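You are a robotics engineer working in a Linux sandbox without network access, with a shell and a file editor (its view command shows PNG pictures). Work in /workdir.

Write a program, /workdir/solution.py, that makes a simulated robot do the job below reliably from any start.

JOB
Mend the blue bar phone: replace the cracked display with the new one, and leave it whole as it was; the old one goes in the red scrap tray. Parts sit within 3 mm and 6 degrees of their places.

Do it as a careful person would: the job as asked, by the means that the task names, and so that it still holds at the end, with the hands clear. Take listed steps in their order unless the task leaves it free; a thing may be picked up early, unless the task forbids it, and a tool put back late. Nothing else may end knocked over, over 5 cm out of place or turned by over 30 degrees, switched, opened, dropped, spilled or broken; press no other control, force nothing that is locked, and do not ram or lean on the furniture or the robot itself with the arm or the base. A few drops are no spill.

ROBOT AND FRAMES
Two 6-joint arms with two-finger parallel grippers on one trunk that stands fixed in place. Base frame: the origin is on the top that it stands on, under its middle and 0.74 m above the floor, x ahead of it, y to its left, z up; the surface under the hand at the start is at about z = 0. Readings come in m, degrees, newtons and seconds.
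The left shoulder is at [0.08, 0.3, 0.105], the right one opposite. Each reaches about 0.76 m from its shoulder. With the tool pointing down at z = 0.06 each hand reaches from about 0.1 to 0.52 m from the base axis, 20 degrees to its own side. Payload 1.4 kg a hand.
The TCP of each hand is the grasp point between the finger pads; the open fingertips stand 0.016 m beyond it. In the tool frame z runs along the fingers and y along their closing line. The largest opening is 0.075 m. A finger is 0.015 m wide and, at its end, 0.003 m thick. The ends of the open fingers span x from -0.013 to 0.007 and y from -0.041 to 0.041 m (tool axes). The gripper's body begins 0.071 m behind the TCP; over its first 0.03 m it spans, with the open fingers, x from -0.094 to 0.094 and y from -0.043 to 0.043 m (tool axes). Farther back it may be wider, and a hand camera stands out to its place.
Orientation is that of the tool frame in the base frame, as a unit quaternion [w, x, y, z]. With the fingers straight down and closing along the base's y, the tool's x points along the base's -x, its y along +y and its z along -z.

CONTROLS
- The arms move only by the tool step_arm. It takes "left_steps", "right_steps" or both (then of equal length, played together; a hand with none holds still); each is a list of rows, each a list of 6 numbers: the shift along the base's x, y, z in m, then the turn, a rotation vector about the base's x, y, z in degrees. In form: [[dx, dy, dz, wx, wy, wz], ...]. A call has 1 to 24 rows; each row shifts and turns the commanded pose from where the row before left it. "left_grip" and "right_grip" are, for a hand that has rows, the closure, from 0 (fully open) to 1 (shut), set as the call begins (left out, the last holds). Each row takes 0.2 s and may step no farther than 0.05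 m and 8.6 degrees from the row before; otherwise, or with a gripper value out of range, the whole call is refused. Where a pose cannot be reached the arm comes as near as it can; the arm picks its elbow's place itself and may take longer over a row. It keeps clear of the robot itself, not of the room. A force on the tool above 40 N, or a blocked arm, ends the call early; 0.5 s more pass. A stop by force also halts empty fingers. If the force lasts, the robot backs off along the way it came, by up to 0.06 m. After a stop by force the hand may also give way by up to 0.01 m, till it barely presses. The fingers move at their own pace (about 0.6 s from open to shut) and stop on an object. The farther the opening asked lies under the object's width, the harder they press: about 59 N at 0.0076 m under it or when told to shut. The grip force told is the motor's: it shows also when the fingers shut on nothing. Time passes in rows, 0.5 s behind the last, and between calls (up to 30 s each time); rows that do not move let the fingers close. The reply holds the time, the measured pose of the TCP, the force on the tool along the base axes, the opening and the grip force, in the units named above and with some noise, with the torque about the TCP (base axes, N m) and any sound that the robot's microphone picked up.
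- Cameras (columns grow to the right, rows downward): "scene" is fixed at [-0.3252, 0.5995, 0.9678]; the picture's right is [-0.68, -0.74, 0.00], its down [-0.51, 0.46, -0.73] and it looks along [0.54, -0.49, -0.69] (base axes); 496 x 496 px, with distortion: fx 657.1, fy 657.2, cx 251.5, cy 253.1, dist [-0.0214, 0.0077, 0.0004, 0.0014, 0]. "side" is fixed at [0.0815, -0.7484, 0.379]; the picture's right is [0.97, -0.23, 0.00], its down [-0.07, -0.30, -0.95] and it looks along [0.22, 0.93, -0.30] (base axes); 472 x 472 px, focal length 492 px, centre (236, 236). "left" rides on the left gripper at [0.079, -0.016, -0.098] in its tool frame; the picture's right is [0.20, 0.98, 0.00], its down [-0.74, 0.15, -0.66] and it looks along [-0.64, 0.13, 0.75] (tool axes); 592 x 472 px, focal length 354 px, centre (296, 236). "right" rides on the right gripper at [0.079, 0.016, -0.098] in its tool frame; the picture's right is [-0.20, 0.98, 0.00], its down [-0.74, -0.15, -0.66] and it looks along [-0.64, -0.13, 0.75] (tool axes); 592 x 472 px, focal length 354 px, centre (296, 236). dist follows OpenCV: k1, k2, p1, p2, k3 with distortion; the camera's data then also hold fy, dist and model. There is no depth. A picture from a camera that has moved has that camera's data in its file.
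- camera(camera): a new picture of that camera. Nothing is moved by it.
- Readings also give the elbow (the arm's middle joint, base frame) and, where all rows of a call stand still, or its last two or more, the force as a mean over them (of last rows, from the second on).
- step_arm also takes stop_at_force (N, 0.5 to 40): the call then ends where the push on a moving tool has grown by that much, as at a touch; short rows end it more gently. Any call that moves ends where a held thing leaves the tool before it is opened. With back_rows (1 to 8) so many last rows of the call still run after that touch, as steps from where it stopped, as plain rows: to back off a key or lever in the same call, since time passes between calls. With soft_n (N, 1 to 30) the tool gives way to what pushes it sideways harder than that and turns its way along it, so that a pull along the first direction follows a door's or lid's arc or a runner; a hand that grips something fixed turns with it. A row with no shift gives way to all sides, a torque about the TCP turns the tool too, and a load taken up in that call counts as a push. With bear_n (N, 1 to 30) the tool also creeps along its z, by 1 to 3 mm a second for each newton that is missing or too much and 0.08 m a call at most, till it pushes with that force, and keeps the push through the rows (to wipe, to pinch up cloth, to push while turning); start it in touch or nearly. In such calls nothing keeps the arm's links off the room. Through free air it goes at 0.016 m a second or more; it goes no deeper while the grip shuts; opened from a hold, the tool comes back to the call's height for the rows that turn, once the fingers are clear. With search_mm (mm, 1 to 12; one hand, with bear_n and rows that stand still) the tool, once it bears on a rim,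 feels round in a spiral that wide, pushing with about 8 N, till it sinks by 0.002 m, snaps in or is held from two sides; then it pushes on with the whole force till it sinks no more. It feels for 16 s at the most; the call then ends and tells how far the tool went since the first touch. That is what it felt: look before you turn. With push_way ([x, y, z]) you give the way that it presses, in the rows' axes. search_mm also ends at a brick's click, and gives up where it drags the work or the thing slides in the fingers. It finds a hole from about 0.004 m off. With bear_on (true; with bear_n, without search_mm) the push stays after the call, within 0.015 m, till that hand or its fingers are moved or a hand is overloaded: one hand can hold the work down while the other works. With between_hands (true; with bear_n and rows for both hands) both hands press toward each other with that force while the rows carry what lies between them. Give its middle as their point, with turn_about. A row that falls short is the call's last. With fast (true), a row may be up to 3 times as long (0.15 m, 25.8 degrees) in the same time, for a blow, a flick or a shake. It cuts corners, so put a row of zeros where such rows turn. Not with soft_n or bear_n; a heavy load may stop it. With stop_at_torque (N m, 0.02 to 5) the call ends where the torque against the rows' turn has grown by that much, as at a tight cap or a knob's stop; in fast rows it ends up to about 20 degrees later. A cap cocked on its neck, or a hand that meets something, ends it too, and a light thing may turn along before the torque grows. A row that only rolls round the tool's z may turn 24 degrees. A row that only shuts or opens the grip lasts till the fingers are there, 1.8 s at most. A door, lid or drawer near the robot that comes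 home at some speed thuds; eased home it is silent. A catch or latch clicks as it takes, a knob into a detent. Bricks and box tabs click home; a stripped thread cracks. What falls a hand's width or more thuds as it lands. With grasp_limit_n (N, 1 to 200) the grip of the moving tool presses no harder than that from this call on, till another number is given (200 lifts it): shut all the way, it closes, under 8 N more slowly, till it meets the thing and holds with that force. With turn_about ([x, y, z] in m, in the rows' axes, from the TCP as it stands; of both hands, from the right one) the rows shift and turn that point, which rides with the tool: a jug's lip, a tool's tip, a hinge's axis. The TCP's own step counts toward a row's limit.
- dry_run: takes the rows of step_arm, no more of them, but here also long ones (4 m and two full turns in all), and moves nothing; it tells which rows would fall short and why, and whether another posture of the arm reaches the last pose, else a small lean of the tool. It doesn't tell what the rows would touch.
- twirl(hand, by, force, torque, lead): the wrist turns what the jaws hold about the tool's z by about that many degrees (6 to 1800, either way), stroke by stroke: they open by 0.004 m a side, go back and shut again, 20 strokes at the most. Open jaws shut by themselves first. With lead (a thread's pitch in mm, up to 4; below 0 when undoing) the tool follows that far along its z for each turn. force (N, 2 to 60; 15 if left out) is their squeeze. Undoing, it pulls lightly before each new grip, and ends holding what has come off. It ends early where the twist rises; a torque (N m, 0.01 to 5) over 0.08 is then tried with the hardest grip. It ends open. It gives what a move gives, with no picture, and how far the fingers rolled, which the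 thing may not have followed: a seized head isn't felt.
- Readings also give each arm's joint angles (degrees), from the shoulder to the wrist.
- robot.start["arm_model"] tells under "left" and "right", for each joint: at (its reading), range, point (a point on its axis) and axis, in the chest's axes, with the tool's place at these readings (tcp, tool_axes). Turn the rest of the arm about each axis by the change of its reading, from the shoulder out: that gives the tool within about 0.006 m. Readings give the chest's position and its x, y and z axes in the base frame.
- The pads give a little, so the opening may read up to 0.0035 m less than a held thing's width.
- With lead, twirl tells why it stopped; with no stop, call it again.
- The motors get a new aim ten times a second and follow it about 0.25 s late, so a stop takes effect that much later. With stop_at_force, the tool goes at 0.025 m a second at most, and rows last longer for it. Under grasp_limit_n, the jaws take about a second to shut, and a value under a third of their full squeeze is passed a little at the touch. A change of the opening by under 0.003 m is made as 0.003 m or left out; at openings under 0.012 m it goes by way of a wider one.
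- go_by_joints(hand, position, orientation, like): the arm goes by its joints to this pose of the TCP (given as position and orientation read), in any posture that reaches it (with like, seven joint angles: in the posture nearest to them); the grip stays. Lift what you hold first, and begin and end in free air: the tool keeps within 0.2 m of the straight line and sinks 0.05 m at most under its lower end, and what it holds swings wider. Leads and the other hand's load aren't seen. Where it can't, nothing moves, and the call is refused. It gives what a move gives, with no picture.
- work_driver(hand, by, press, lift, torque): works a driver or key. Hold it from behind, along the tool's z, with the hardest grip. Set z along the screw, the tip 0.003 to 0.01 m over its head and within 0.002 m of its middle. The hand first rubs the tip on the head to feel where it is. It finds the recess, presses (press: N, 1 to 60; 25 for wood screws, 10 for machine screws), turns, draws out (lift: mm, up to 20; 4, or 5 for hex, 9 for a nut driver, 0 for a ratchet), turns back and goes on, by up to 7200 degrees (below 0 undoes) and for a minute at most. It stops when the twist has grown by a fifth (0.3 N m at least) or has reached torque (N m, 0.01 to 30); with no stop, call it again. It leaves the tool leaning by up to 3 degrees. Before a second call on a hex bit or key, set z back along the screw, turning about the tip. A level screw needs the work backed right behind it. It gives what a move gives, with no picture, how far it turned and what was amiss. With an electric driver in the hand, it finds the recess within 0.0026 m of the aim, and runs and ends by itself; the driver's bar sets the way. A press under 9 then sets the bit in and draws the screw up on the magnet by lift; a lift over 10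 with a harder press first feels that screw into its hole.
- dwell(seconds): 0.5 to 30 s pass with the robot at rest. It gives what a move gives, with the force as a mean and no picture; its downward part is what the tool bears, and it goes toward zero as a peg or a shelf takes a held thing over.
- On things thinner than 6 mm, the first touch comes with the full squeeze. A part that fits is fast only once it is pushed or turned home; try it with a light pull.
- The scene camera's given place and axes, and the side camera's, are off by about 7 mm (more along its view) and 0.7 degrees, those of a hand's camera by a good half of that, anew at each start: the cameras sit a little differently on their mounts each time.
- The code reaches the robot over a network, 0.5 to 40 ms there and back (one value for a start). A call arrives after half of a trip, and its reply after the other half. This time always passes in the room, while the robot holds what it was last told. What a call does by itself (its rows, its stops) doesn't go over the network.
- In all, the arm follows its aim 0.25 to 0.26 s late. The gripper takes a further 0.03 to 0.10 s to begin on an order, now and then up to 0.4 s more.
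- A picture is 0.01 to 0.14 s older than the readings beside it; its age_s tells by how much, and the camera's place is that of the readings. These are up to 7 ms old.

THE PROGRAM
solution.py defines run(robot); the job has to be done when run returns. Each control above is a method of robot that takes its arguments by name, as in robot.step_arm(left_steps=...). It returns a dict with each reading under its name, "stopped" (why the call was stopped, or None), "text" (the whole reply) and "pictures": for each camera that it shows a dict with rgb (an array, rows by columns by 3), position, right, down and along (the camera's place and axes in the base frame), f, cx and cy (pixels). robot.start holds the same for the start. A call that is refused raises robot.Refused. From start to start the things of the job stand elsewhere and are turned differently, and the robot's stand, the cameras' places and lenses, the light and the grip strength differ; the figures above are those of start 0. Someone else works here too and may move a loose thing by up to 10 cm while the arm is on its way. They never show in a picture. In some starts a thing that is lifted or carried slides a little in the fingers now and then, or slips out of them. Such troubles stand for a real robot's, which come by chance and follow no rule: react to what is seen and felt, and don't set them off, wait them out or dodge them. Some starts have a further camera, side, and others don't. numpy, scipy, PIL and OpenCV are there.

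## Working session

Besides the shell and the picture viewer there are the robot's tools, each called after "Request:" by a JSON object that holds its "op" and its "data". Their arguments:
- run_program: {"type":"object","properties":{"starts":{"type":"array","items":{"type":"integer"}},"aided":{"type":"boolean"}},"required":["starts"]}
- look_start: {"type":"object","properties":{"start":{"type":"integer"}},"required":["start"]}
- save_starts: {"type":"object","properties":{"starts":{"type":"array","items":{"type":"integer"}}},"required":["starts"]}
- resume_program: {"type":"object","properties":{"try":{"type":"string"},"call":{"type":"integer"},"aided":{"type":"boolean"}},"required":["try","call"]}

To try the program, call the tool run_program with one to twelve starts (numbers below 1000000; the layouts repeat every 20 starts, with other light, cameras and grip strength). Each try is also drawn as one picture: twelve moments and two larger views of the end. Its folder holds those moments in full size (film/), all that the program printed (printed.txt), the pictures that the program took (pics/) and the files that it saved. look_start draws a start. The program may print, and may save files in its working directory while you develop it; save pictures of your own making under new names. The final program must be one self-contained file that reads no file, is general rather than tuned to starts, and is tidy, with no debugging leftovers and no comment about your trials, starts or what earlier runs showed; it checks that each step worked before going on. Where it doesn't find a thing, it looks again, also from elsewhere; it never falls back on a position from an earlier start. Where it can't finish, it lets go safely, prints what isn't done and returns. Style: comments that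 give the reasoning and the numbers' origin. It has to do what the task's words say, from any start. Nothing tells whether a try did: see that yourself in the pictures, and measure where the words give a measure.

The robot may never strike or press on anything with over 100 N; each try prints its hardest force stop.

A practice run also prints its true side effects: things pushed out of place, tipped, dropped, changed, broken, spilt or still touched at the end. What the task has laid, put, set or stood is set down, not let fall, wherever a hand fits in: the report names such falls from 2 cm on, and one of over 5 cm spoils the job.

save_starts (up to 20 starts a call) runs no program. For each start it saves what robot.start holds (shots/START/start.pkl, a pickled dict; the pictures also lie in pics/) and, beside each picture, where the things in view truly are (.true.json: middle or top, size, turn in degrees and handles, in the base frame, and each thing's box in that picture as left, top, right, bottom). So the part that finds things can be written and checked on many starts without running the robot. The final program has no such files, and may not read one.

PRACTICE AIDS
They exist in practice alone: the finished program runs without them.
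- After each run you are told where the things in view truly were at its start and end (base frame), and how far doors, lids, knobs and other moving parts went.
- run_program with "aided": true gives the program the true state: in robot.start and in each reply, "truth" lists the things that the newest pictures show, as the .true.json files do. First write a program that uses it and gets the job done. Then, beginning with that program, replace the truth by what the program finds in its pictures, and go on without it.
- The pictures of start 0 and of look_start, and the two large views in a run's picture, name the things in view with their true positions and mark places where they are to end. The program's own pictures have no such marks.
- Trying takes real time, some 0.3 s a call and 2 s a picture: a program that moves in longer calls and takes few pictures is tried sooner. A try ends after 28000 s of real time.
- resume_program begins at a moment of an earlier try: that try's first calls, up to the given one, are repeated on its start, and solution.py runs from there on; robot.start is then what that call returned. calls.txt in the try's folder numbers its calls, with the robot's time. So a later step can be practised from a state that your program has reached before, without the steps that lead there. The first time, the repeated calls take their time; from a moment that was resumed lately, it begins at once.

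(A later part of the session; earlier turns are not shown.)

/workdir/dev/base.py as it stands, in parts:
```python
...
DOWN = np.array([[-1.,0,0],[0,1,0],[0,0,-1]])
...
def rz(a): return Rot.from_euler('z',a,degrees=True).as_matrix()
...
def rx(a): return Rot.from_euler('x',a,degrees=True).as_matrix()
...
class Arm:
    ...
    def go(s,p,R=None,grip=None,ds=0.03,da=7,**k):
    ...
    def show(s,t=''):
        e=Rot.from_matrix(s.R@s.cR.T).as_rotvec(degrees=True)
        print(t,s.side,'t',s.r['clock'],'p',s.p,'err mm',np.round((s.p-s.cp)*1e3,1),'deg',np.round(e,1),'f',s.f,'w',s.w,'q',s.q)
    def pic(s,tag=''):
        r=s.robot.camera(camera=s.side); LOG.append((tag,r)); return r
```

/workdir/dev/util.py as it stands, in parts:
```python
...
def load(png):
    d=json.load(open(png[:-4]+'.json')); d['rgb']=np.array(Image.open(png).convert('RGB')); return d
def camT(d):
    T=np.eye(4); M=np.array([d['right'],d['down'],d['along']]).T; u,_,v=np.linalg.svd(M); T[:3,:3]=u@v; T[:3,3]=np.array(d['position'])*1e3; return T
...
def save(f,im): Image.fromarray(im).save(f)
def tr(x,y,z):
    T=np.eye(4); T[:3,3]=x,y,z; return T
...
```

View /tmp/m.png

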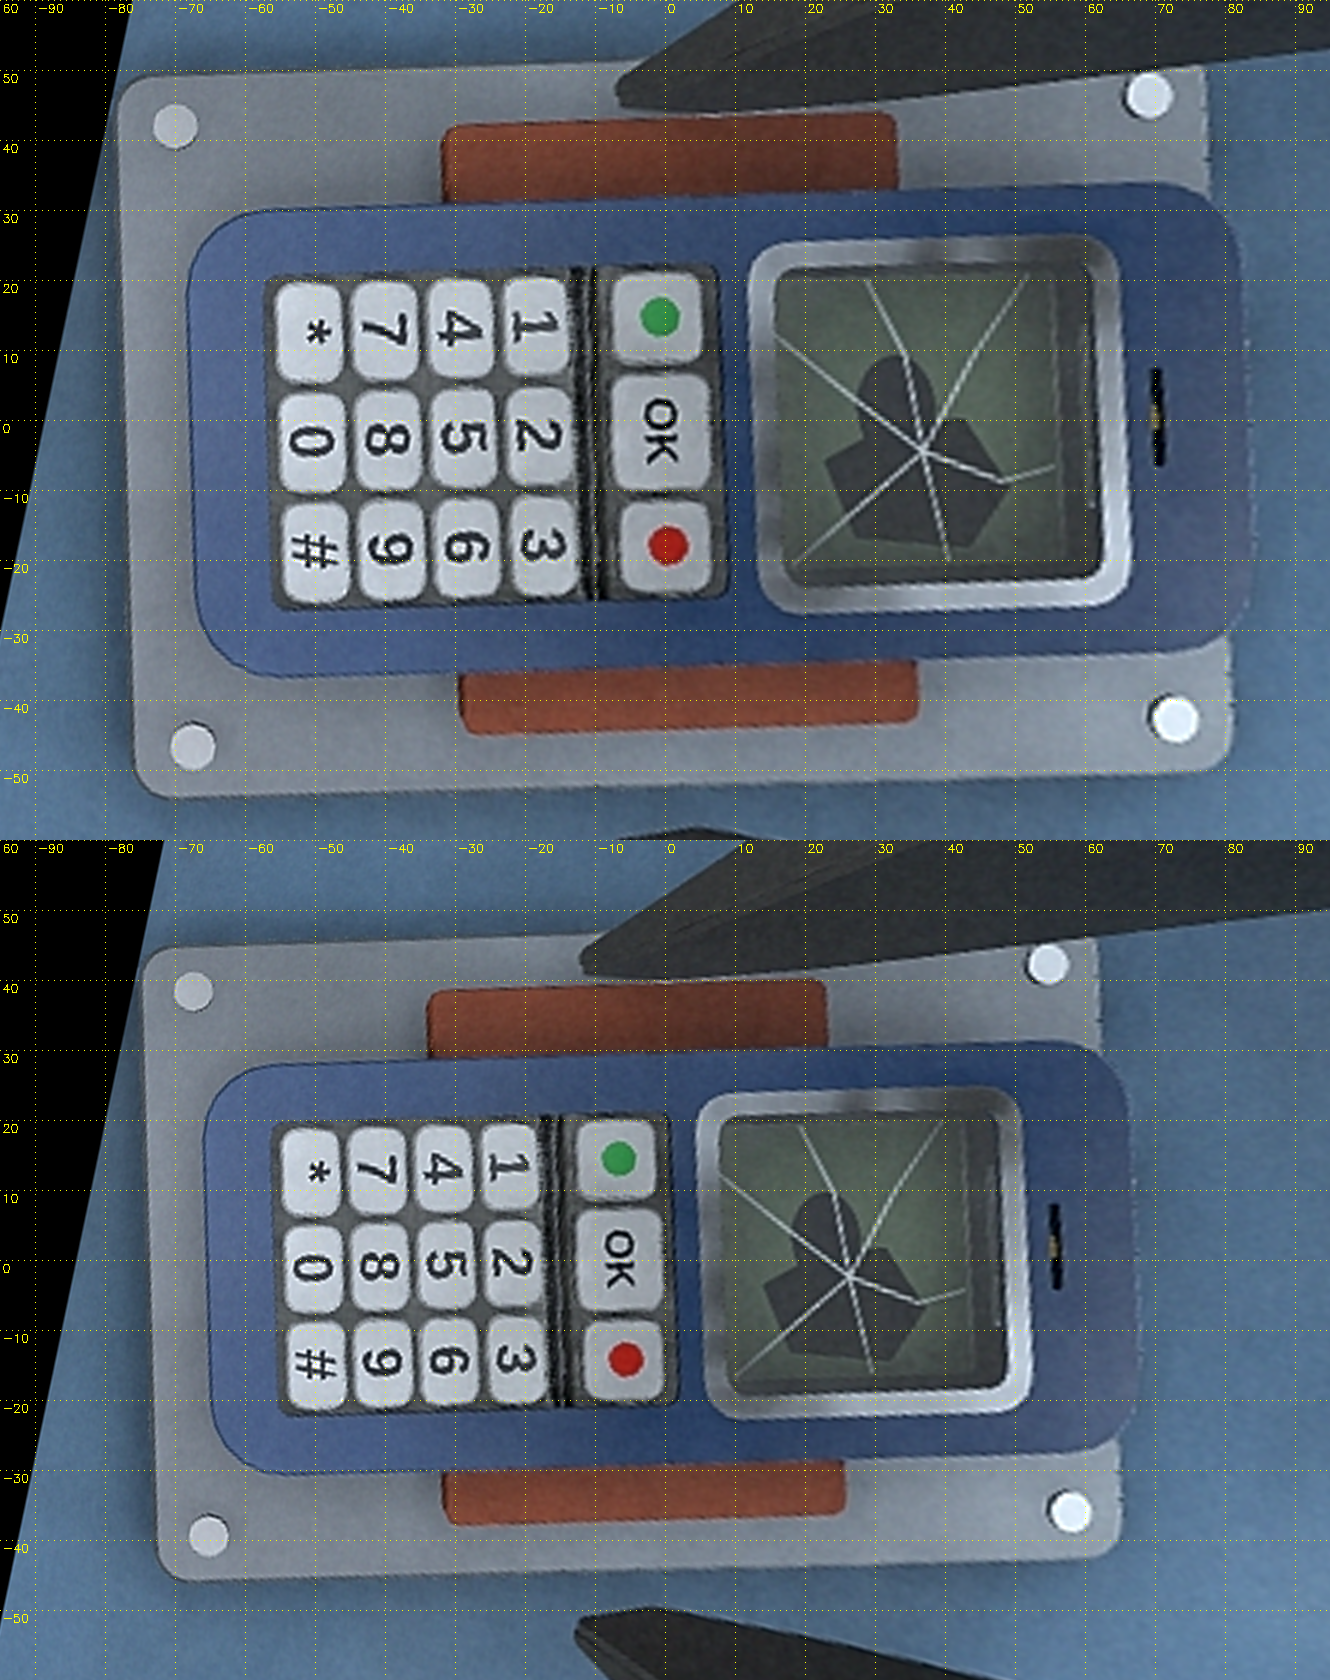

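```bash
cd /workdir/dev && cat > vis.py <<'EOF'
import cv2
import numpy as np
from scipy.spatial.transform import Rotation

inv = np.linalg.inv

def pose(x=0., y=0., z=0., yaw=0., pitch=0., roll=0.):
    T = np.eye(4)
    T[:3, :3] = Rotation.from_euler('xyz', [roll, pitch, yaw], degrees=True).as_matrix()
    T[:3, 3] = x, y, z
    return T

def twist(v):
    T = np.eye(4)
    T[:3, :3] = Rotation.from_rotvec(v[3:], degrees=True).as_matrix()
    T[:3, 3] = v[:3]
    return T

def untwist(T):
    return np.r_[T[:3, 3], Rotation.from_matrix(T[:3, :3]).as_rotvec(degrees=True)]

def apply(T, P):
    return np.asarray(P, float) @ T[:3, :3].T + T[:3, 3]

def unit(v):
    return v / (np.linalg.norm(v, axis=-1, keepdims=True) + 1e-12)

def rim(box, z, n=None, step=1.6):
    x, y, lx, ly, r = box
    a, b = lx / 2 - r, ly / 2 - r
    na, nb, nc = n or (int(round(2 * a / step)), int(round(2 * b / step)), max(1, int(round(1.57 * r / step))))
    mid = lambda k: (np.arange(k) + .5) / max(k, 1)
    t = mid(nc) * np.pi / 2
    N = np.r_[np.tile([1, 0], (nb, 1)), np.c_[np.cos(t), np.sin(t)], np.tile([0, 1], (na, 1)), np.c_[-np.sin(t), np.cos(t)]]
    C = np.r_[np.c_[np.full(nb, a), b * (2 * mid(nb) - 1)], np.tile([a, b], (nc, 1)),
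              np.c_[a * (1 - 2 * mid(na)), np.full(na, b)], np.tile([-a, b], (nc, 1))]
    P, N = C + r * N, np.r_[N, -N]
    P = np.r_[P, -P] + [x, y]
    return np.c_[P, np.full(len(P), z)], np.c_[N, np.zeros(len(N))], (na, nb, nc)

def outside(box, P):
    x, y, lx, ly, r = box
    d = np.abs(P[..., :2] - [x, y]) - [lx / 2 - r, ly / 2 - r]
    return np.linalg.norm(np.maximum(d, 0), axis=-1) + np.minimum(d.max(-1), 0) - r

ANY, LIGHT, RED, BLUE, GREEN = (0, 0, 0), (.33, .34, .33), (1, 0, -1), (-1, 0, 1), (-.5, 1, -.5)
def neg(c): return tuple(-v for v in c)
ALWAYS, NEAR, FAR = 0, 1, -1
COUNTS = {}
class Model:
    def __init__(self, name, edges, solids=()):
        self.name, self.solids = name, solids
        P, N, C, S, G = [], [], [], [], []
        for i, (box, z, colour, side, *keep) in enumerate(edges):
            p, n, COUNTS[name, i] = rim(box, z, COUNTS.get((name, i)))
            k = keep[0](p, n) if keep else np.ones(len(p), bool)
            k = COUNTS.setdefault((name, i, 'k'), k)
            p, n = p[k], n[k]
            P += [p]; N += [n]; C += [np.tile(colour, (len(p), 1))]; S += [np.full(len(p), side)]; G += [np.full(len(p), i)]
        self.P, self.N, self.colour, self.side, self.group = map(np.concatenate, (P, N, C, S, G))
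        self.tangent = np.cross([0, 0, 1], self.N)

    def hides(self, P, eye, margin):
        hidden = np.zeros(len(P), bool)
        ray = eye - P
        for box, z0, z1, *holes in self.solids:
            for z in np.linspace(z0, z1, 4):
                t = (z - P[:, 2]) / ray[:, 2]
                Q = P + t[:, None] * ray
                m = np.clip(z - P[:, 2] - 1.0, -0.2, margin) if margin else 0
                inside = outside(box, Q) < m
                for hole in holes:
                    inside &= outside(hole, Q) > -m
                hidden |= inside & (z - P[:, 2] > 0.3)
        return hidden

class Picture:
    def __init__(self, data):
        self.rgb = data['rgb'].astype(np.float32)
        self.f = np.array([data['f'], data.get('fy', data['f'])])
        self.c = np.array([data['cx'], data['cy']], float)
        self.mask = np.zeros(self.rgb.shape[:2], np.uint8)
        self.smooth = cv2.GaussianBlur(self.rgb, (0, 0), 0.7)

    def project(self, P):
        return P[..., :2] / np.maximum(P[..., 2:], 1.) * self.f + self.c

    def free(self, uv, border=3):
        h, w = self.mask.shape
        ok = (uv[..., 0] > border) & (uv[..., 0] < w - 1 - border) & (uv[..., 1] > border) & (uv[..., 1] < h - 1 - border)
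        ij = np.where(ok[..., None], uv, 0).round().astype(int)
        return ok & (self.mask[ij[..., 1], ij[..., 0]] == 0)

    def visible(self, model, T, others=()):
        eye = inv(T)[:3, 3]
        facing = (unit(eye - model.P) * model.N).sum(1)
        ok = (model.side == ALWAYS) | ((model.side == NEAR) & (facing > 0.15)) | ((model.side == FAR) & (facing < -0.02))
        ok &= self.free(self.project(apply(T, model.P)))
        ok &= ~model.hides(model.P, eye, 0.6)
        for other, To in others:
            ok &= ~other.hides(apply(inv(To) @ T, model.P), inv(To)[:3, 3], 1.0)
        return np.flatnonzero(ok)

    def edges(self, model, T, idx, reach):
        P = apply(T, model.P[idx])
        uv = self.project(P)
        along = unit(self.project(P + model.tangent[idx] @ T[:3, :3].T * .1) - uv)
        out = np.c_[-along[:, 1], along[:, 0]]
        s = np.arange(-reach - 1.5, reach + 1.6, .5)
        grid = uv[:, None] + s[None, :, None] * out[:, None]
        prof = sum(cv2.remap(self.smooth, (grid + k * along[:, None]).astype(np.float32), None, cv2.INTER_CUBIC,
                             borderMode=cv2.BORDER_REPLICATE) for k in (-1, 0, 1)) / 3
        step = prof[:, :-4] - prof[:, 4:]
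        level = (prof[:, :-4] + prof[:, 4:]).mean(2) / 2 + 25
        colour = model.colour[idx]
        size = np.linalg.norm(step, axis=2) / 1.73
        mean = (prof[:, :-4] + prof[:, 4:]) / 2 + 15
        signed = (step / mean * colour[:, None]).sum(2) * level
        g = np.where(colour.any(1)[:, None], signed, size)
        s = s[2:-2]
        peak = (g[:, 1:-1] >= g[:, :-2]) & (g[:, 1:-1] > g[:, 2:])
        rel = (g / level)[:, 1:-1]
        merit = np.where(peak & (rel > 0.035), np.sqrt(np.clip(rel, 0, .3)) * np.exp(-(s[1:-1] / reach) ** 2), 0)
        k, r = merit.argmax(1) + 1, np.arange(len(idx))
        a, b, c = g[r, k - 1], g[r, k], g[r, k + 1]
        off = s[k] + .5 * np.clip((a - c) / (2 * (a - 2 * b + c) - 1e-9), -.5, .5)
        weight = np.where(merit.max(1) > 0, np.clip(rel[r, k - 1] / .15, 0, 1), 0)
        return uv + off[:, None] * out, out, weight

    def fit(self, model, T, others=(), sigma=(20, 20, 20, 8, 8, 8), reaches=(8, 6, 4, 3, 2.5, 2, 2), prior=None):
        prior = T if prior is None else prior
        W0 = np.diag(1 / np.array(sigma, float) ** 2)
        for reach in reaches:
            idx = self.visible(model, T, others)
            if len(idx) < 12:
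                return T, 0., idx, None
            hit, out, weight = self.edges(model, T, idx, reach)
            for _ in range(4):
                miss = lambda X: ((self.project(apply(X, model.P[idx])) - hit) * out).sum(1)
                r = miss(T)
                J = np.stack([(miss(T @ twist(e * .01)) - r) / .01 for e in np.eye(6)], 1)
                w = weight / (1 + (r / (.22 * reach)) ** 2) ** 2
                H = J.T @ (J * w[:, None]) / (.3 * reach) ** 2
                T = T @ twist(-np.linalg.solve(H + W0, J.T @ (w * r) / (.3 * reach) ** 2 + W0 @ untwist(inv(prior) @ T)))
        r = miss(T)
        return T, float(np.mean((weight > 0) & (abs(r) < 1.))), idx, (hit, out, weight, r, H)
EOF
cat > ba.py <<'EOF'
from util import *
from vis import *
from scipy.optimize import least_squares
def darkmask(p):
    g=cv2.GaussianBlur(p.rgb,(0,0),1.0)
    m=np.zeros(g.shape[:2],np.uint8)
    return m
def draw(pic,items,sc=2,crop=None):
    im=cv2.resize(pic.rgb.astype(np.uint8),None,fx=sc,fy=sc,interpolation=cv2.INTER_CUBIC)
    for m,T,oth in items:
        idx=pic.visible(m,T,oth)
        if len(idx)==0: continue
        uv=pic.project(apply(T,m.P[idx])); hit,out,w=pic.edges(m,T,idx,2)
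        r=((uv-hit)*out).sum(1)
        for (u,v),a,b in zip(uv,w,r):
            c=(0,255,0) if a>0 and abs(b)<.5 else (255,255,0) if a>0 and abs(b)<1 else (255,0,0)
            cv2.circle(im,(int(((u+.5)*sc-.5)*16),int(((v+.5)*sc-.5)*16)),14,c,-1,cv2.LINE_AA,4)
    if crop: im=im[crop[1]*sc:crop[3]*sc,crop[0]*sc:crop[2]*sc]
    return im
def bundle(make,par,free,pics,Ts,reaches=(4,3,2,2,2),others=None,verbose=True,scale=0.4):
    """make(par)->Model; Ts: camera<-model"""
    par=dict(par); Ts=list(Ts)
    for reach in reaches:
        m=make(par); obs=[]
        for i,(p,T) in enumerate(zip(pics,Ts)):
            idx=p.visible(m,T,others[i] if others else ()); obs.append((idx,)+p.edges(m,T,idx,reach))
        for it in range(4):
            m=make(par); ms=[make({**par,k:par[k]+.01}) for k in free]
            n=len(free); H=np.zeros((n+6*len(pics),)*2); g=np.zeros(len(H)); R=[]
            for i,(p,T,(idx,hit,out,wt)) in enumerate(zip(pics,Ts,obs)):
                miss=lambda mm,X:((p.project(apply(X,mm.P[idx]))-hit)*out).sum(1)
                r=miss(m,T); J=np.stack([(miss(mm,T)-r)/.01 for mm in ms]+[(miss(m,T@twist(e*.01))-r)/.01 for e in np.eye(6)],1)
                w=wt/(1+(r/(.25*reach))**2)**2; ii=np.r_[np.arange(n),n+6*i+np.arange(6)]
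                H[np.ix_(ii,ii)]+=J.T@(J*w[:,None]); g[ii]+=J.T@(w*r); R.append(np.c_[m.group[idx],r,wt])
            d=-np.linalg.solve(H+np.eye(len(H))*.05,g)
            for j,k in enumerate(free): par[k]+=d[j]
            Ts=[T@twist(d[n+6*i:n+6*i+6]) for i,T in enumerate(Ts)]
    R=np.concatenate(R); sd=np.sqrt(np.diag(inv(H+np.eye(len(H))*1e-4)))*scale
    if verbose:
        print(' '.join('%s=%.2f(%.2f)'%(k,par[k],sd[j]) for j,k in enumerate(free)))
        print(' '.join('g%d:n%d,%.2f,%.2f'%(gi,(R[:,0]==gi).sum(),np.mean((R[R[:,0]==gi,2]>0)&(abs(R[R[:,0]==gi,1])<1)),np.median(abs(R[(R[:,0]==gi)&(R[:,2]>0),1]))) for gi in np.unique(R[:,0])))
    return par,Ts
EOF
cat > b1.py <<'EOF'
from ba import *
par=dict(pl=150,pw=100,pr=6,pz=8,sx=67,sy=42.5,sd=6,sz=8.6,ry=34,rl=60,rw=10,rz=12,rr=2,cl=126,cw=56,cr=11,cz=29,cz0=17,cx=0,cy=0,
 bx=27,bl=45,bw=46,br=5,bz=29.3,il=39,iw=39,ir=3,kx=-48.7,kp=8.9,kl=8,kw=12.5,kq=13.4,kz=29.3,kr=2.5,wx=-27.5,wl=54,ww=41,ky=0,dx=-6.5,dy=13.8,dd=4.6,pz0=0)
def make(p):
    g=type('P',(),p)
    plate=(0,0,g.pl,g.pw,g.pr); cover=(g.cx,g.cy,g.cl,g.cw,g.cr)
    E=[(plate,g.pz,ANY,ALWAYS),(plate,g.pz0,ANY,NEAR)]
    E+=[((a*g.sx,b*g.sy,g.sd,g.sd,g.sd/2),g.sz,LIGHT,ALWAYS) for a in(1,-1) for b in (1,-1)]
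    rails=[(0,b*g.ry,g.rl,g.rw,g.rr) for b in(1,-1)]
    E+=[(r,g.rz,RED,FAR) for r in rails]+[(r,g.pz,RED,NEAR) for r in rails]
    E+=[(cover,g.cz,ANY,ALWAYS),(cover,g.cz0,ANY,NEAR),((g.cx+g.bx,g.cy,g.bl,g.bw,g.br),g.bz,RED,ALWAYS),((g.cx+g.bx,g.cy,g.il,g.iw,g.ir),g.bz,neg(LIGHT),ALWAYS),((g.cx+g.wx,g.cy,g.wl,g.ww,2),g.cz,RED,ALWAYS)]
    E+=[((g.kx+i*g.kp,g.ky+j*g.kq,g.kl,g.kw,g.kr),g.kz,LIGHT,ALWAYS) for i in range(4) for j in(-1,0,1)]
    E+=[((g.dx,g.ky+j*g.dy,g.dd,g.dd,g.dd/2),g.kz,neg(LIGHT),ALWAYS) for j in(1,-1)]
    return Model('all',E,[(cover,g.pz,g.cz-.5)]+[(r,g.pz,g.rz) for r in rails])
def fingermask(p):
    g=cv2.GaussianBlur(p.rgb,(0,0),1.0); 
    m=np.zeros(g.shape[:2],np.uint8)
    for poly in ([(188,205),(203,205),(214,235),(226,440),(0,470),(40,370),(150,258)],[(399,168),(416,168),(460,222),(592,310),(592,472),(450,472),(402,230)]): cv2.fillPoly(m,[np.array(poly)],1)
    p.mask=m
if __name__=='__main__':
    fs=sorted(glob.glob('../runs/004_start0/pics/*_right.png'))[1:15]
    pics=[];Ts=[];ds=[]
    m=make(par)
    for f in fs:
        d=load(f); p=Picture(d); fingermask(p); T0=inv(camT(d))@tr(356,-130,0); best=None
        for dx in (-6,-3,0,3,6):
          for dy in (-6,-3,0,3,6):
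            T,s,idx,_=p.fit(m,T0@tr(dx,dy,4),reaches=(8,6,4,3))
            if best is None or s>best[0]: best=(s,T)
        print(f[-13:],best[0],untwist(inv(T0)@best[1])); pics.append(p); Ts.append(best[1]); ds.append(d)
    free=[k for k in par if k not in('cl','pz')]
    par,Ts=bundle(make,par,free,pics,Ts)
    pickle.dump((par,Ts),open('b1.pkl','wb'))
    m=make(par)
    save('/tmp/m.png',np.vstack([np.hstack([draw(pics[i],[(m,Ts[i],())],2,(100,0,500,340)) for i in r]) for r in((1,3),(10,9))]))
EOF
time python3 b1.py
```

```text
003_right.png 0.7091366303436715 [ 0.23  1.14  5.77 -1.18 -1.11  1.41]
006_right.png 0.647010647010647 [-0.64  2.38  5.57 -1.48 -0.38  1.18]
010_right.png 0.6260794473229706 [-1.13  0.22  5.83 -0.75 -0.65  1.72]
013_right.png 0.6730769230769231 [-1.    3.3   7.57 -1.16 -0.85  0.57]
017_right.png 0.6378896882494005 [ 0.09 -0.75  4.32 -1.19 -1.    0.94]
020_right.png 0.6490008688097306 [-0.89  3.47  6.93 -1.17 -0.25  1.74]
023_right.png 0.6179775280898876 [-2.15  1.38  5.17 -1.5  -0.55  1.3 ]
027_right.png 0.6976525821596244 [ 0.66  3.08  8.06 -0.67 -1.09  1.42]
030_right.png 0.6169811320754717 [ 1.28 -2.59  6.99 -1.3  -0.54  1.18]
034_right.png 0.64198606271777 [ 0.89 -5.06  2.88 -2.03 -0.25  1.08]
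037_right.png 0.6500389711613406 [ 2.86 -0.91  7.55 -1.06 -0.87  1.33]
042_right.png 0.6786271450858035 [ 2.65  2.27  5.15 -1.53 -1.26  1.44]
045_right.png 0.700750469043152 [ 3.81  3.97  6.34 -0.62 -1.88  1.89]
049_right.png 0.5808550185873605 [-0.9   2.1   4.9  -1.66 -0.64  1.08]
pl=149.06(0.04) pw=99.62(0.03) pr=6.18(0.05) sx=66.26(0.02) sy=42.17(0.02) sd=5.87(0.02) sz=9.51(0.03) ry=34.75(0.02) rl=59.14(0.06) rw=10.90(0.04) rz=13.64(0.04) rr=2.34(0.13) cw=56.03(0.02) cr=10.61(0.04) cz=28.94(0.02) cz0=15.89(0.02) cx=0.05(0.02) cy=-0.03(0.01) bx=25.82(0.02) bl=44.50(0.03) bw=44.60(0.02) br=5.48(0.06) bz=29.25(0.02) il=37.90(0.02) iw=37.99(0.02) ir=3.25(0.08) kx=-48.58(0.02) kp=9.02(0.00) kl=7.67(0.01) kw=11.72(0.01) kq=13.08(0.01) kz=29.56(0.02) kr=2.57(0.03) wx=-27.06(0.02) wl=53.68(0.03) ww=39.28(0.02) ky=-0.03(0.01) dx=-6.72(0.03) dy=13.57(0.02) dd=4.45(0.03) pz0=0.67(0.03)
g0:n2870,0.95,0.19 g1:n658,0.80,0.57 g2:n96,0.99,0.25 g3:n137,0.99,0.31 g4:n108,1.00,0.17 g5:n155,1.00,0.25 g6:n344,0.89,0.13 g7:n453,0.89,0.13 g8:n70,0.89,0.86 g9:n132,0.63,0.92 g10:n2645,0.95,0.19 g11:n646,0.98,0.26 g12:n1323,1.00,0.09 g13:n1179,0.99,0.10 g14:n1498,0.84,0.39 g15:n270,1.00,0.09 g16:n266,1.00,0.09 g17:n268,1.00,0.11 g18:n308,1.00,0.11 g19:n308,1.00,0.10 g20:n308,1.00,0.09 g21:n308,1.00,0.11 g22:n308,1.00,0.09 g23:n308,1.00,0.10 g24:n308,0.98,0.11 g25:n308,0.99,0.11 g26:n308,0.98,0.12 g27:n104,1.00,0.11 g28:n105,1.00,0.13
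real	0m18.960s
user	0m21.700s
sys	0m0.236s
```

View /tmp/m.png

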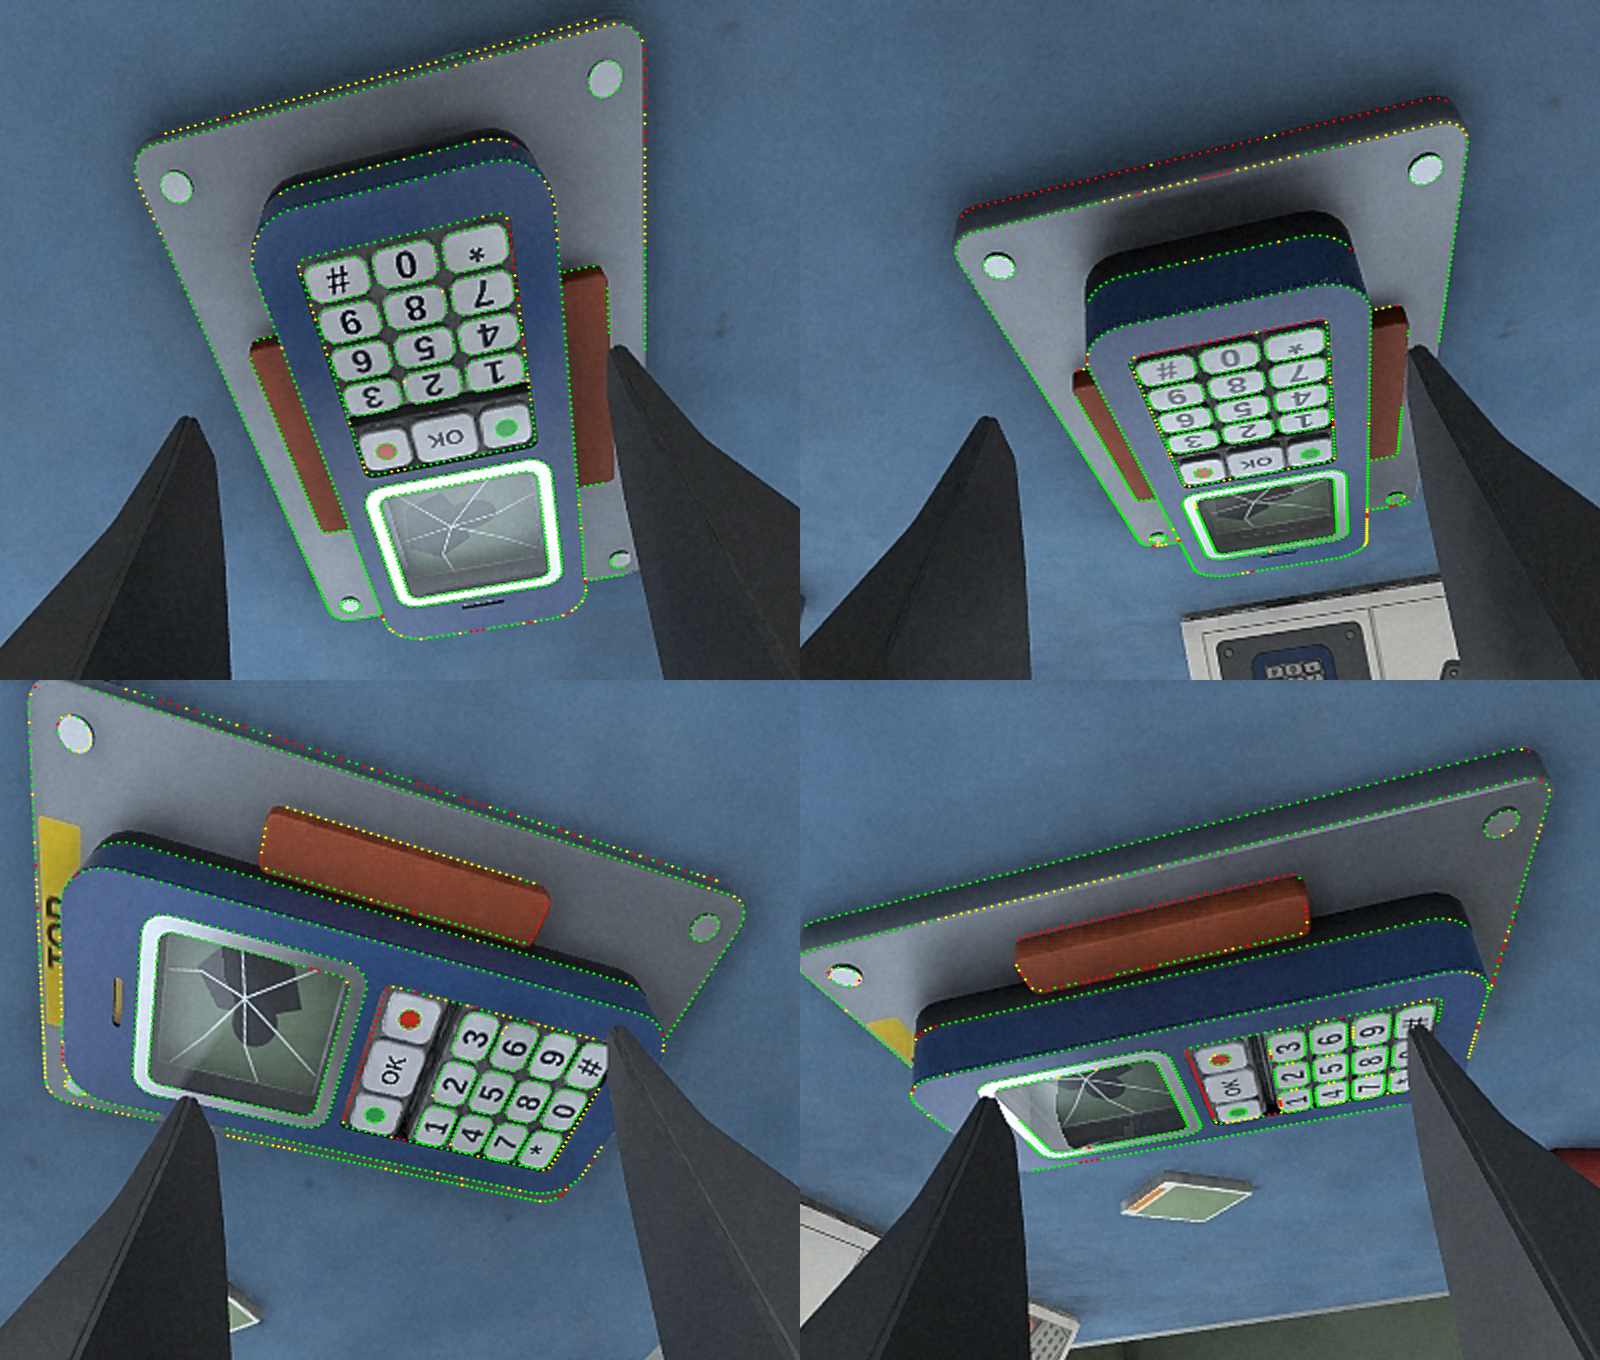

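```bash
cd /workdir/dev && cat > h1.py <<'EOF'
from util import *
from vis import *
def toolT(r,s):
    q=r[s+'_orientation']; T=np.eye(4); T[:3,:3]=Rot.from_quat([q[1],q[2],q[3],q[0]]).as_matrix(); T[:3,3]=np.array(r[s+'_position'])*1e3; return T
if __name__=='__main__':
  ims=[]
  for side in('right','left'):
    M=[]
    for s in range(20):
        d=pickle.load(open(f'../shots/{s}/start.pkl','rb')); p=d['pictures'][side]
        M.append(untwist(inv(toolT(d,side))@camT(p)))
        if side=='right' and s<10: ims.append(p['rgb'][130:330,130:490])
    M=np.array(M); print(side,M.mean(0),M.std(0)); print(np.round(twist(M.mean(0)),4).tolist())
  fs=sorted(glob.glob('../runs/004_start0/pics/*_right.png'))[14:19]
  ims+=[load(f)['rgb'][130:330,130:490] for f in fs]
  g=lambda im:(255*(im/255.)**.6).astype(np.uint8)
  save('/tmp/m.png',np.vstack([np.hstack([g(i) for i in ims[k*5:k*5+5]]) for k in range(3)]))
EOF
python3 h1.py
```

```text
right [ 78.58  16.35 -98.08 -29.48 -36.23  96.83] [0.45 0.31 0.16 0.08 0.05 0.06]
[[-0.2029, -0.7388, -0.6427, 78.5754], [0.9792, -0.153, -0.1332, 16.354], [0.0001, -0.6564, 0.7544, -98.0832], [0.0, 0.0, 0.0, 1.0]]
left [ 78.58 -16.41 -98.4  -34.36 -27.9   74.7 ] [0.55 0.42 0.17 0.06 0.07 0.06]
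[[0.2032, -0.7389, -0.6424, 78.5764], [0.9791, 0.1528, 0.134, -16.4069], [-0.0009, -0.6563, 0.7545, -98.4003], [0.0, 0.0, 0.0, 1.0]]
```

View /tmp/m.png

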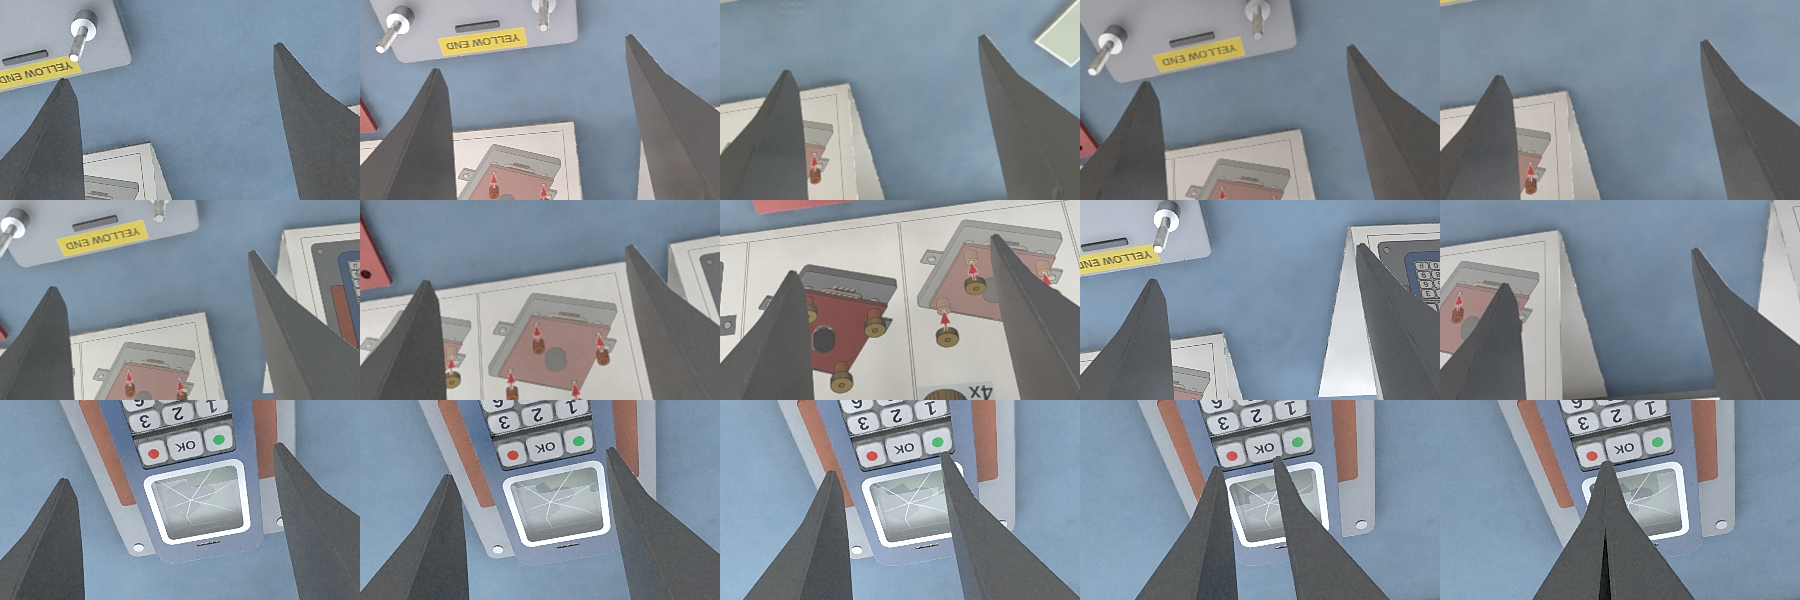

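```bash
cd /workdir && cat > dev/e1.py <<'EOF'
def run(robot):
    np.set_printoptions(suppress=True,linewidth=200)
    R=Arm(robot,'right'); L=Arm(robot,'left')
    D=[]
    def snap(tag,cam='right'):
        r=robot.camera(camera=cam); D.append(dict(tag=tag,pic=r['pictures'][cam],r={k:v for k,v in R.r.items() if k not in('pictures','truth')},cp=R.cp.copy(),cR=R.cR.copy()))
    R.go([0.30,-0.03,0.05],DOWN)
    L.go([0.30,0.06,0.11],rx(-35)@rz(-90)@DOWN); snap('f','left')
    R.go([0.30,-0.03,0.05],rz(60)@DOWN); snap('f','left')
    R.go([0.30,-0.03,0.05],rz(90)@DOWN); snap('f','left')
    R.step([np.zeros(6)]*3,grip=1); snap('f','left')
    R.go([0.30,-0.03,0.05],DOWN); snap('f','left')
    L.go([0.30,0.3,0.11],DOWN)
    R.go([0.29,-0.03,0.03],DOWN)
    for k in range(3):
        r=R.step([[0,0,-0.002,0,0,0]]*24,stop_at_force=8); print(r['text'][:80],r['stopped']); R.show()
        r=R.step([np.zeros(6)]*2); R.show()
        r=R.step([[0,0,0.005,0,0,0]]*3); R.show()
    r=R.step([[0.025,0.025,0.025,0,0,0]]*6); print(r['text'],r['stopped'])
    r=robot.dry_run(right_steps=[[0.2,0,0,0,0,0]]); print(r)
    pickle.dump(D,open('D.pkl','wb'))
EOF
cat dev/base.py dev/e1.py > solution.py
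```

```text
(no output)
```

Request:
{"op": "run_program", "data": {"starts": [0], "aided": true}}

```text
start 0: the program ran to its end; ended at 34 s after 24 calls; force stops 0; side effects: none; picture: runs/005_start0/film.png
truly, at the start (base frame, m): new display middle [0.388, 0.01, 0.003], turned 46.0 degrees; call key strip middle [0.35, -0.13, 0.026], turned -90.0 degrees; number keypad middle [0.32, -0.13, 0.026], turned -90.0 degrees; rear housing middle [0.356, -0.13, 0.014], turned -90.0 degrees; steel inner frame middle [0.356, -0.13, 0.02], turned -90.0 degrees; blue front cover middle [0.356, -0.13, 0.023], turned -90.0 degrees; cracked display middle [0.38, -0.13, 0.019], turned -90.0 degrees; scrap tray top [0.218, 0.088, 0.004], turned -115.0 degrees; gold phone body middle [0.296, -0.53, 0.004], turned -90.0 degrees; red scrap tray middle [0.218, 0.088, 0.01], turned -115.0 degrees; red pressure plate middle [0.451, -0.57, 0.017], turned 0.0 degrees; screen press leaflet middle [0.619, -0.545, 0.133], turned -90.0 degrees; bar phone leaflet middle [0.617, 0.025, 0.133], turned -89.0 degrees; new white screen middle [0.296, -0.62, 0.015], turned -90.0 degrees; screen rest middle [0.296, -0.62, 0.007], turned -90.0 degrees
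truly, at the end (base frame, m): new display middle [0.388, 0.01, 0.003], turned 46.0 degrees; call key strip middle [0.35, -0.13, 0.026], turned -90.0 degrees; number keypad middle [0.32, -0.13, 0.026], turned -90.0 degrees; rear housing middle [0.356, -0.13, 0.014], turned -90.0 degrees; steel inner frame middle [0.356, -0.13, 0.02], turned -90.0 degrees; blue front cover middle [0.356, -0.13, 0.023], turned -90.0 degrees; cracked display middle [0.38, -0.13, 0.019], turned -90.0 degrees; scrap tray top [0.218, 0.088, 0.004], turned -115.0 degrees; red scrap tray middle [0.218, 0.088, 0.01], turned -115.0 degrees; bar phone leaflet middle [0.617, 0.025, 0.133], turned -89.0 degrees
8.5, 0.0, 99.0, 75.7, 93.3, 5.2]
left_elbow: [0.1189, 0.306, 0.3659]
right_position: [0.3771, 0.0457, 0.1126]
right_orientation: [-0.002, 0.609, 0.793, 0.005]
right_contact_force: [1.1, 1.7, 0.4]
right_moment: [-0.02, 0.02, 0.0]
right_grip_width: 0.0
right_grip_force: 42.6
right_joint angles: [42.6, 42.5, 0.0, 49.1, 87.9, 89.7, 117.7]
right_elbow: [0.206, -0.166, 0.2999]
right hand out of reach, approached as far as the arm can: row 4 (row 4: joint 4, 6 at its end (1 is at the shoulder); short by 0.034 m and 0.0 degrees)
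right joints allow a turn about the tool's z of: [0.0, 0.0]
chest position: [-0.0, -0.0, 0.1051]
chest axes: [[1.0, 0.0, 0.0], [0.0, 1.0, 0.0], [0.0, 0.0, 1.0]] None
{'stopped': None, 'text': 'right hand would fall short: row 1 (row 1: joint 4, 6 at its end (1 is at the shoulder); short by 0.191 m and 1.0 degrees; no clear posture reaches the last pose from here)', 'right hand would fall short': 'row 1 (row 1: joint 4, 6 at its end (1 is at the shoulder); short by 0.191 m and 1.0 degrees; no clear posture reaches the last pose from here)', 'truth': [{'name': 'new display', 'centre': [0.388, 0.01, 0.003], 'size': [0.04, 0.044, 0.006], 'yaw': 46.0, 'tilt': 0, 'foot_top_z': [0.0, 0.006]}, {'name': 'call key strip', 'centre': [0.35, -0.13, 0.026], 'size': [0.042, 0.015, 0.007], 'yaw': -90.0, 'tilt': 0, 'foot_top_z': [0.023, 0.029]}, {'name': 'number keypad', 'centre': [0.32, -0.13, 0.026], 'size': [0.042, 0.038, 0.007], 'yaw': -90.0, 'tilt': 0, 'foot_top_z': [0.023, 0.029]}, {'name': 'rear housing', 'centre': [0.356, -0.13, 0.014], 'size': [0.056, 0.126, 0.011], 'yaw': -90.0, 'tilt': 0, 'foot_top_z': [0.008, 0.019]}, {'name': 'steel inner frame', 'centre': [0.356, -0.13, 0.02], 'size': [0.051, 0.118, 0.007], 'yaw': -90.0, 'tilt': 0, 'foot_top_z': [0.016, 0.024]}, {'name': 'blue front cover', 'centre': [0.356, -0.13, 0.023], 'size': [0.056, 0.126, 0.012], 'yaw': -90.0, 'tilt': 0, 'foot_top_z': [0.016, 0.029]}, {'name': 'cracked display', 'centre': [0.38, -0.13, 0.019], 'size': [0.04, 0.044, 0.006], 'yaw': -90.0, 'tilt': 0, 'foot_top_z': [0.016, 0.022]}, {'name': 'scrap tray', 'top': [0.218, 0.088, 0.004], 'size': [0.094, 0.069], 'yaw': -115.0}, {'name': 'red scrap tray', 'centre': [0.218, 0.088, 0.01], 'size': [0.1, 0.075, 0.02], 'yaw': -115.0, 'tilt': 0, 'foot_top_z': [0.0,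 0.02]}, {'name': 'bar phone leaflet', 'centre': [0.617, 0.025, 0.133], 'size': [0.42, 0.193, 0.265], 'yaw': -89.0, 'tilt': 0, 'foot_top_z': [0.0, 0.265]}], 'pictures': {}}
```

```bash
cd /workdir/runs/005_start0; grep -E "right t|^left_position" printed.txt | cut -c1-190 | head -14; cd pics; python3 -c "
from PIL import Image
import glob,numpy as np
fs=sorted(glob.glob('*_left.png'))[1:]
ims=[(255*(np.array(Image.open(f).convert('RGB').rotate(180))/255.)**.6).astype(np.uint8)[100:472,100:500] for f in fs]
Image.fromarray(np.hstack(ims)).save('/tmp/m.png')"
```

```text
left_position: [0.3118, 0.3311, 0.1121]
 right t 20.0 p [ 0.294  -0.0323  0.0172] err mm [ 4.  -2.3 35.2] deg [ -0.4   0.1 -75.5] f [-0.4 -0.6  0.7] w 0.0 q [42.5, 18.0, 0.0, 108.7, 53.6, 90.0, 118.0]
 right t 21.0 p [ 0.2942 -0.0323  0.0172] err mm [ 4.2 -2.3 35.2] deg [ -0.4   0.1 -75.5] f [ 0.  -0.7 -0.4] w 0.0 q [42.5, 18.0, 0.0, 108.7, 53.5, 90.0, 118.0]
 right t 22.1 p [ 0.294  -0.0325  0.0287] err mm [ 4.  -2.5 31.7] deg [ -0.5   0.1 -75.5] f [ 0.  -0.4 -0.6] w 0.0 q [42.5, 17.2, 0.0, 107.0, 56.2, 90.0, 117.9]
left_position: [0.3118, 0.331, 0.1121]
 right t 25.4 p [ 0.2943 -0.0319  0.017 ] err mm [ 4.3 -1.9 68. ] deg [  0.4   0.  -75. ] f [ 0.  -0.8  0.5] w 0.0 q [42.5, 17.7, 0.0, 109.3, 52.7, 90.0, 117.7]
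 right t 26.3 p [ 0.2943 -0.032   0.0169] err mm [ 4.3 -2.  67.9] deg [  0.1   0.  -75. ] f [-1.2 -0.3 -0.4] w 0.0 q [42.5, 17.9, 0.0, 109.0, 53.0, 90.0, 117.6]
 right t 27.5 p [ 0.2938 -0.0326  0.0284] err mm [ 3.8 -2.6 64.4] deg [ -0.6   0.1 -75.1] f [ 0.7 -0.1 -0.7] w 0.0 q [42.5, 17.3, 0.0, 107.0, 56.2, 90.0, 117.6]
left_position: [0.3118, 0.331, 0.1121]
 right t 30.5 p [ 0.2938 -0.0327  0.0177] err mm [  3.8  -2.7 101.7] deg [ -0.1   0.1 -75. ] f [0.4 0.6 0.5] w 0.0 q [42.5, 17.8, 0.0, 109.0, 53.3, 89.9, 117.6]
 right t 31.5 p [ 0.2939 -0.0327  0.0176] err mm [  3.9  -2.7 101.6] deg [ -0.1   0.1 -75. ] f [ 1.  -0.6  0.4] w 0.0 q [42.5, 17.8, 0.0, 109.0, 53.3, 89.9, 117.6]
 right t 32.6 p [ 0.2937 -0.0324  0.0289] err mm [ 3.7 -2.4 97.9] deg [ -0.4   0.1 -75.1] f [ 1.2  0.9 -1.1] w 0.0 q [42.5, 17.0, 0.0, 107.2, 56.1, 89.9, 117.6]
left_position: [0.3119, 0.331, 0.1121]
```

View /tmp/m.png

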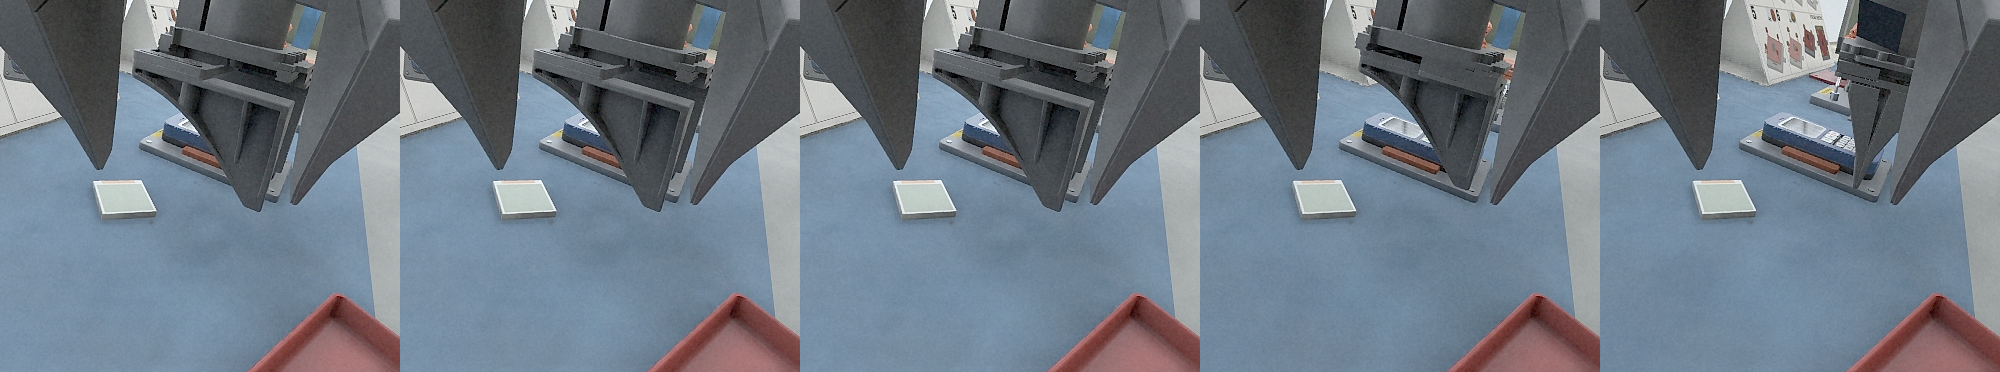

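```bash
cd /workdir/dev && cat > h2.py <<'EOF'
from util import *
from vis import *
d=pickle.load(open('../shots/4/start.pkl','rb'))
def crop(im,u,v,s=5,w=50,h=50):
    c=im[v-15:v+2*h-15,u-w:u+w]; c=(255*(c/255.)**.55).astype(np.uint8); c=cv2.resize(c,None,fx=s,fy=s,interpolation=cv2.INTER_CUBIC)
    for k in range(0,2*w,10):
        c[::5,k*s+2]=(255,255,0); cv2.putText(c,str(u-w+k),(k*s,10),0,.35,(255,0,0))
    for k in range(0,2*h,10):
        c[k*s+2,::5]=(255,255,0); cv2.putText(c,str(v-15+k),(0,k*s+12),0,.35,(255,0,0))
    return c
r=d['pictures']['right']['rgb']; l=pickle.load(open('../shots/1/start.pkl','rb'))['pictures']['left']['rgb']
save('/tmp/m.png',np.hstack([crop(r,180,205),crop(r,420,175),crop(l,170,175),crop(l,410,205)]))
import re
print([x for x in open('../runs/005_start0/printed.txt').read().split('\n') if 'stop' in x.lower() or 'touch' in x.lower()][:5])
EOF
python3 h2.py; grep -A1 "^left_position" ../runs/005_start0/printed.txt | head -4
```

```text
["left_orientation: [-0.028, - stopped in row 17 (right hand): the force on the tool changed by as much as was asked; the commanded pose now lies on the row's line, as far along as the tool got", "left_orientation: [-0.028, -0 stopped in row 14 (right hand): the force on the tool changed by as much as was asked; the commanded pose now lies on the row's line, as far along as the tool got", "left_orientation: [-0.028, -0 stopped in row 13 (right hand): the force on the tool changed by as much as was asked; the commanded pose now lies on the row's line, as far along as the tool got", "{'stopped': None, 'text': 'right hand would fall short: row 1 (row 1: joint 4, 6 at its end (1 is at the shoulder); short by 0.191 m and 1.0 degrees; no clear posture reaches the last pose from here)', 'right hand would fall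 short': 'row 1 (row 1: joint 4, 6 at its end (1 is at the shoulder); short by 0.191 m and 1.0 degrees; no clear posture reaches the last pose from here)', 'truth': [{'name': 'new display', 'centre': [0.388, 0.01, 0.003], 'size': [0.04, 0.044, 0.006], 'yaw': 46.0, 'tilt': 0, 'foot_top_z': [0.0, 0.006]}, {'name': 'call key strip', 'centre': [0.35, -0.13, 0.026], 'size': [0.042, 0.015, 0.007], 'yaw': -90.0, 'tilt': 0, 'foot_top_z': [0.023, 0.029]}, {'name': 'number keypad', 'centre': [0.32, -0.13, 0.026], 'size': [0.042, 0.038, 0.007], 'yaw': -90.0, 'tilt': 0, 'foot_top_z': [0.023, 0.029]}, {'name': 'rear housing', 'centre': [0.356, -0.13, 0.014], 'size': [0.056, 0.126, 0.011], 'yaw': -90.0, 'tilt': 0, 'foot_top_z': [0.008, 0.019]}, {'name': 'steel inner frame', 'centre': [0.356, -0.13, 0.02], 'size': [0.051, 0.118, 0.007], 'yaw': -90.0, 'tilt': 0, 'foot_top_z': [0.016, 0.024]}, {'name': 'blue front cover', 'centre': [0.356, -0.13, 0.023], 'size': [0.056, 0.126, 0.012], 'yaw': -90.0, 'tilt': 0, 'foot_top_z': [0.016, 0.029]}, {'name': 'cracked display', 'centre': [0.38, -0.13, 0.019], 'size': [0.04, 0.044, 0.006], 'yaw': -90.0, 'tilt': 0, 'foot_top_z': [0.016, 0.022]}, {'name': 'scrap tray', 'top': [0.218, 0.088, 0.004], 'size': [0.094, 0.069], 'yaw': -115.0}, {'name': 'red scrap tray', 'centre': [0.218, 0.088, 0.01], 'size': [0.1, 0.075, 0.02], 'yaw': -115.0, 'tilt': 0, 'foot_top_z': [0.0, 0.02]}, {'name': 'bar phone leaflet', 'centre': [0.617, 0.025, 0.133], 'size': [0.42, 0.193, 0.265], 'yaw': -89.0, 'tilt': 0, 'foot_top_z': [0.0, 0.265]}], 'pictures': {}}"]
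left_position: [0.3118, 0.3311, 0.1121]
left_orientation: [-0.028, - stopped in row 17 (right hand): the force on the tool changed by as much as was asked; the commanded pose now lies on the row's line, as far along as the tool got
--
left_position: [0.3118, 0.331, 0.1121]
```

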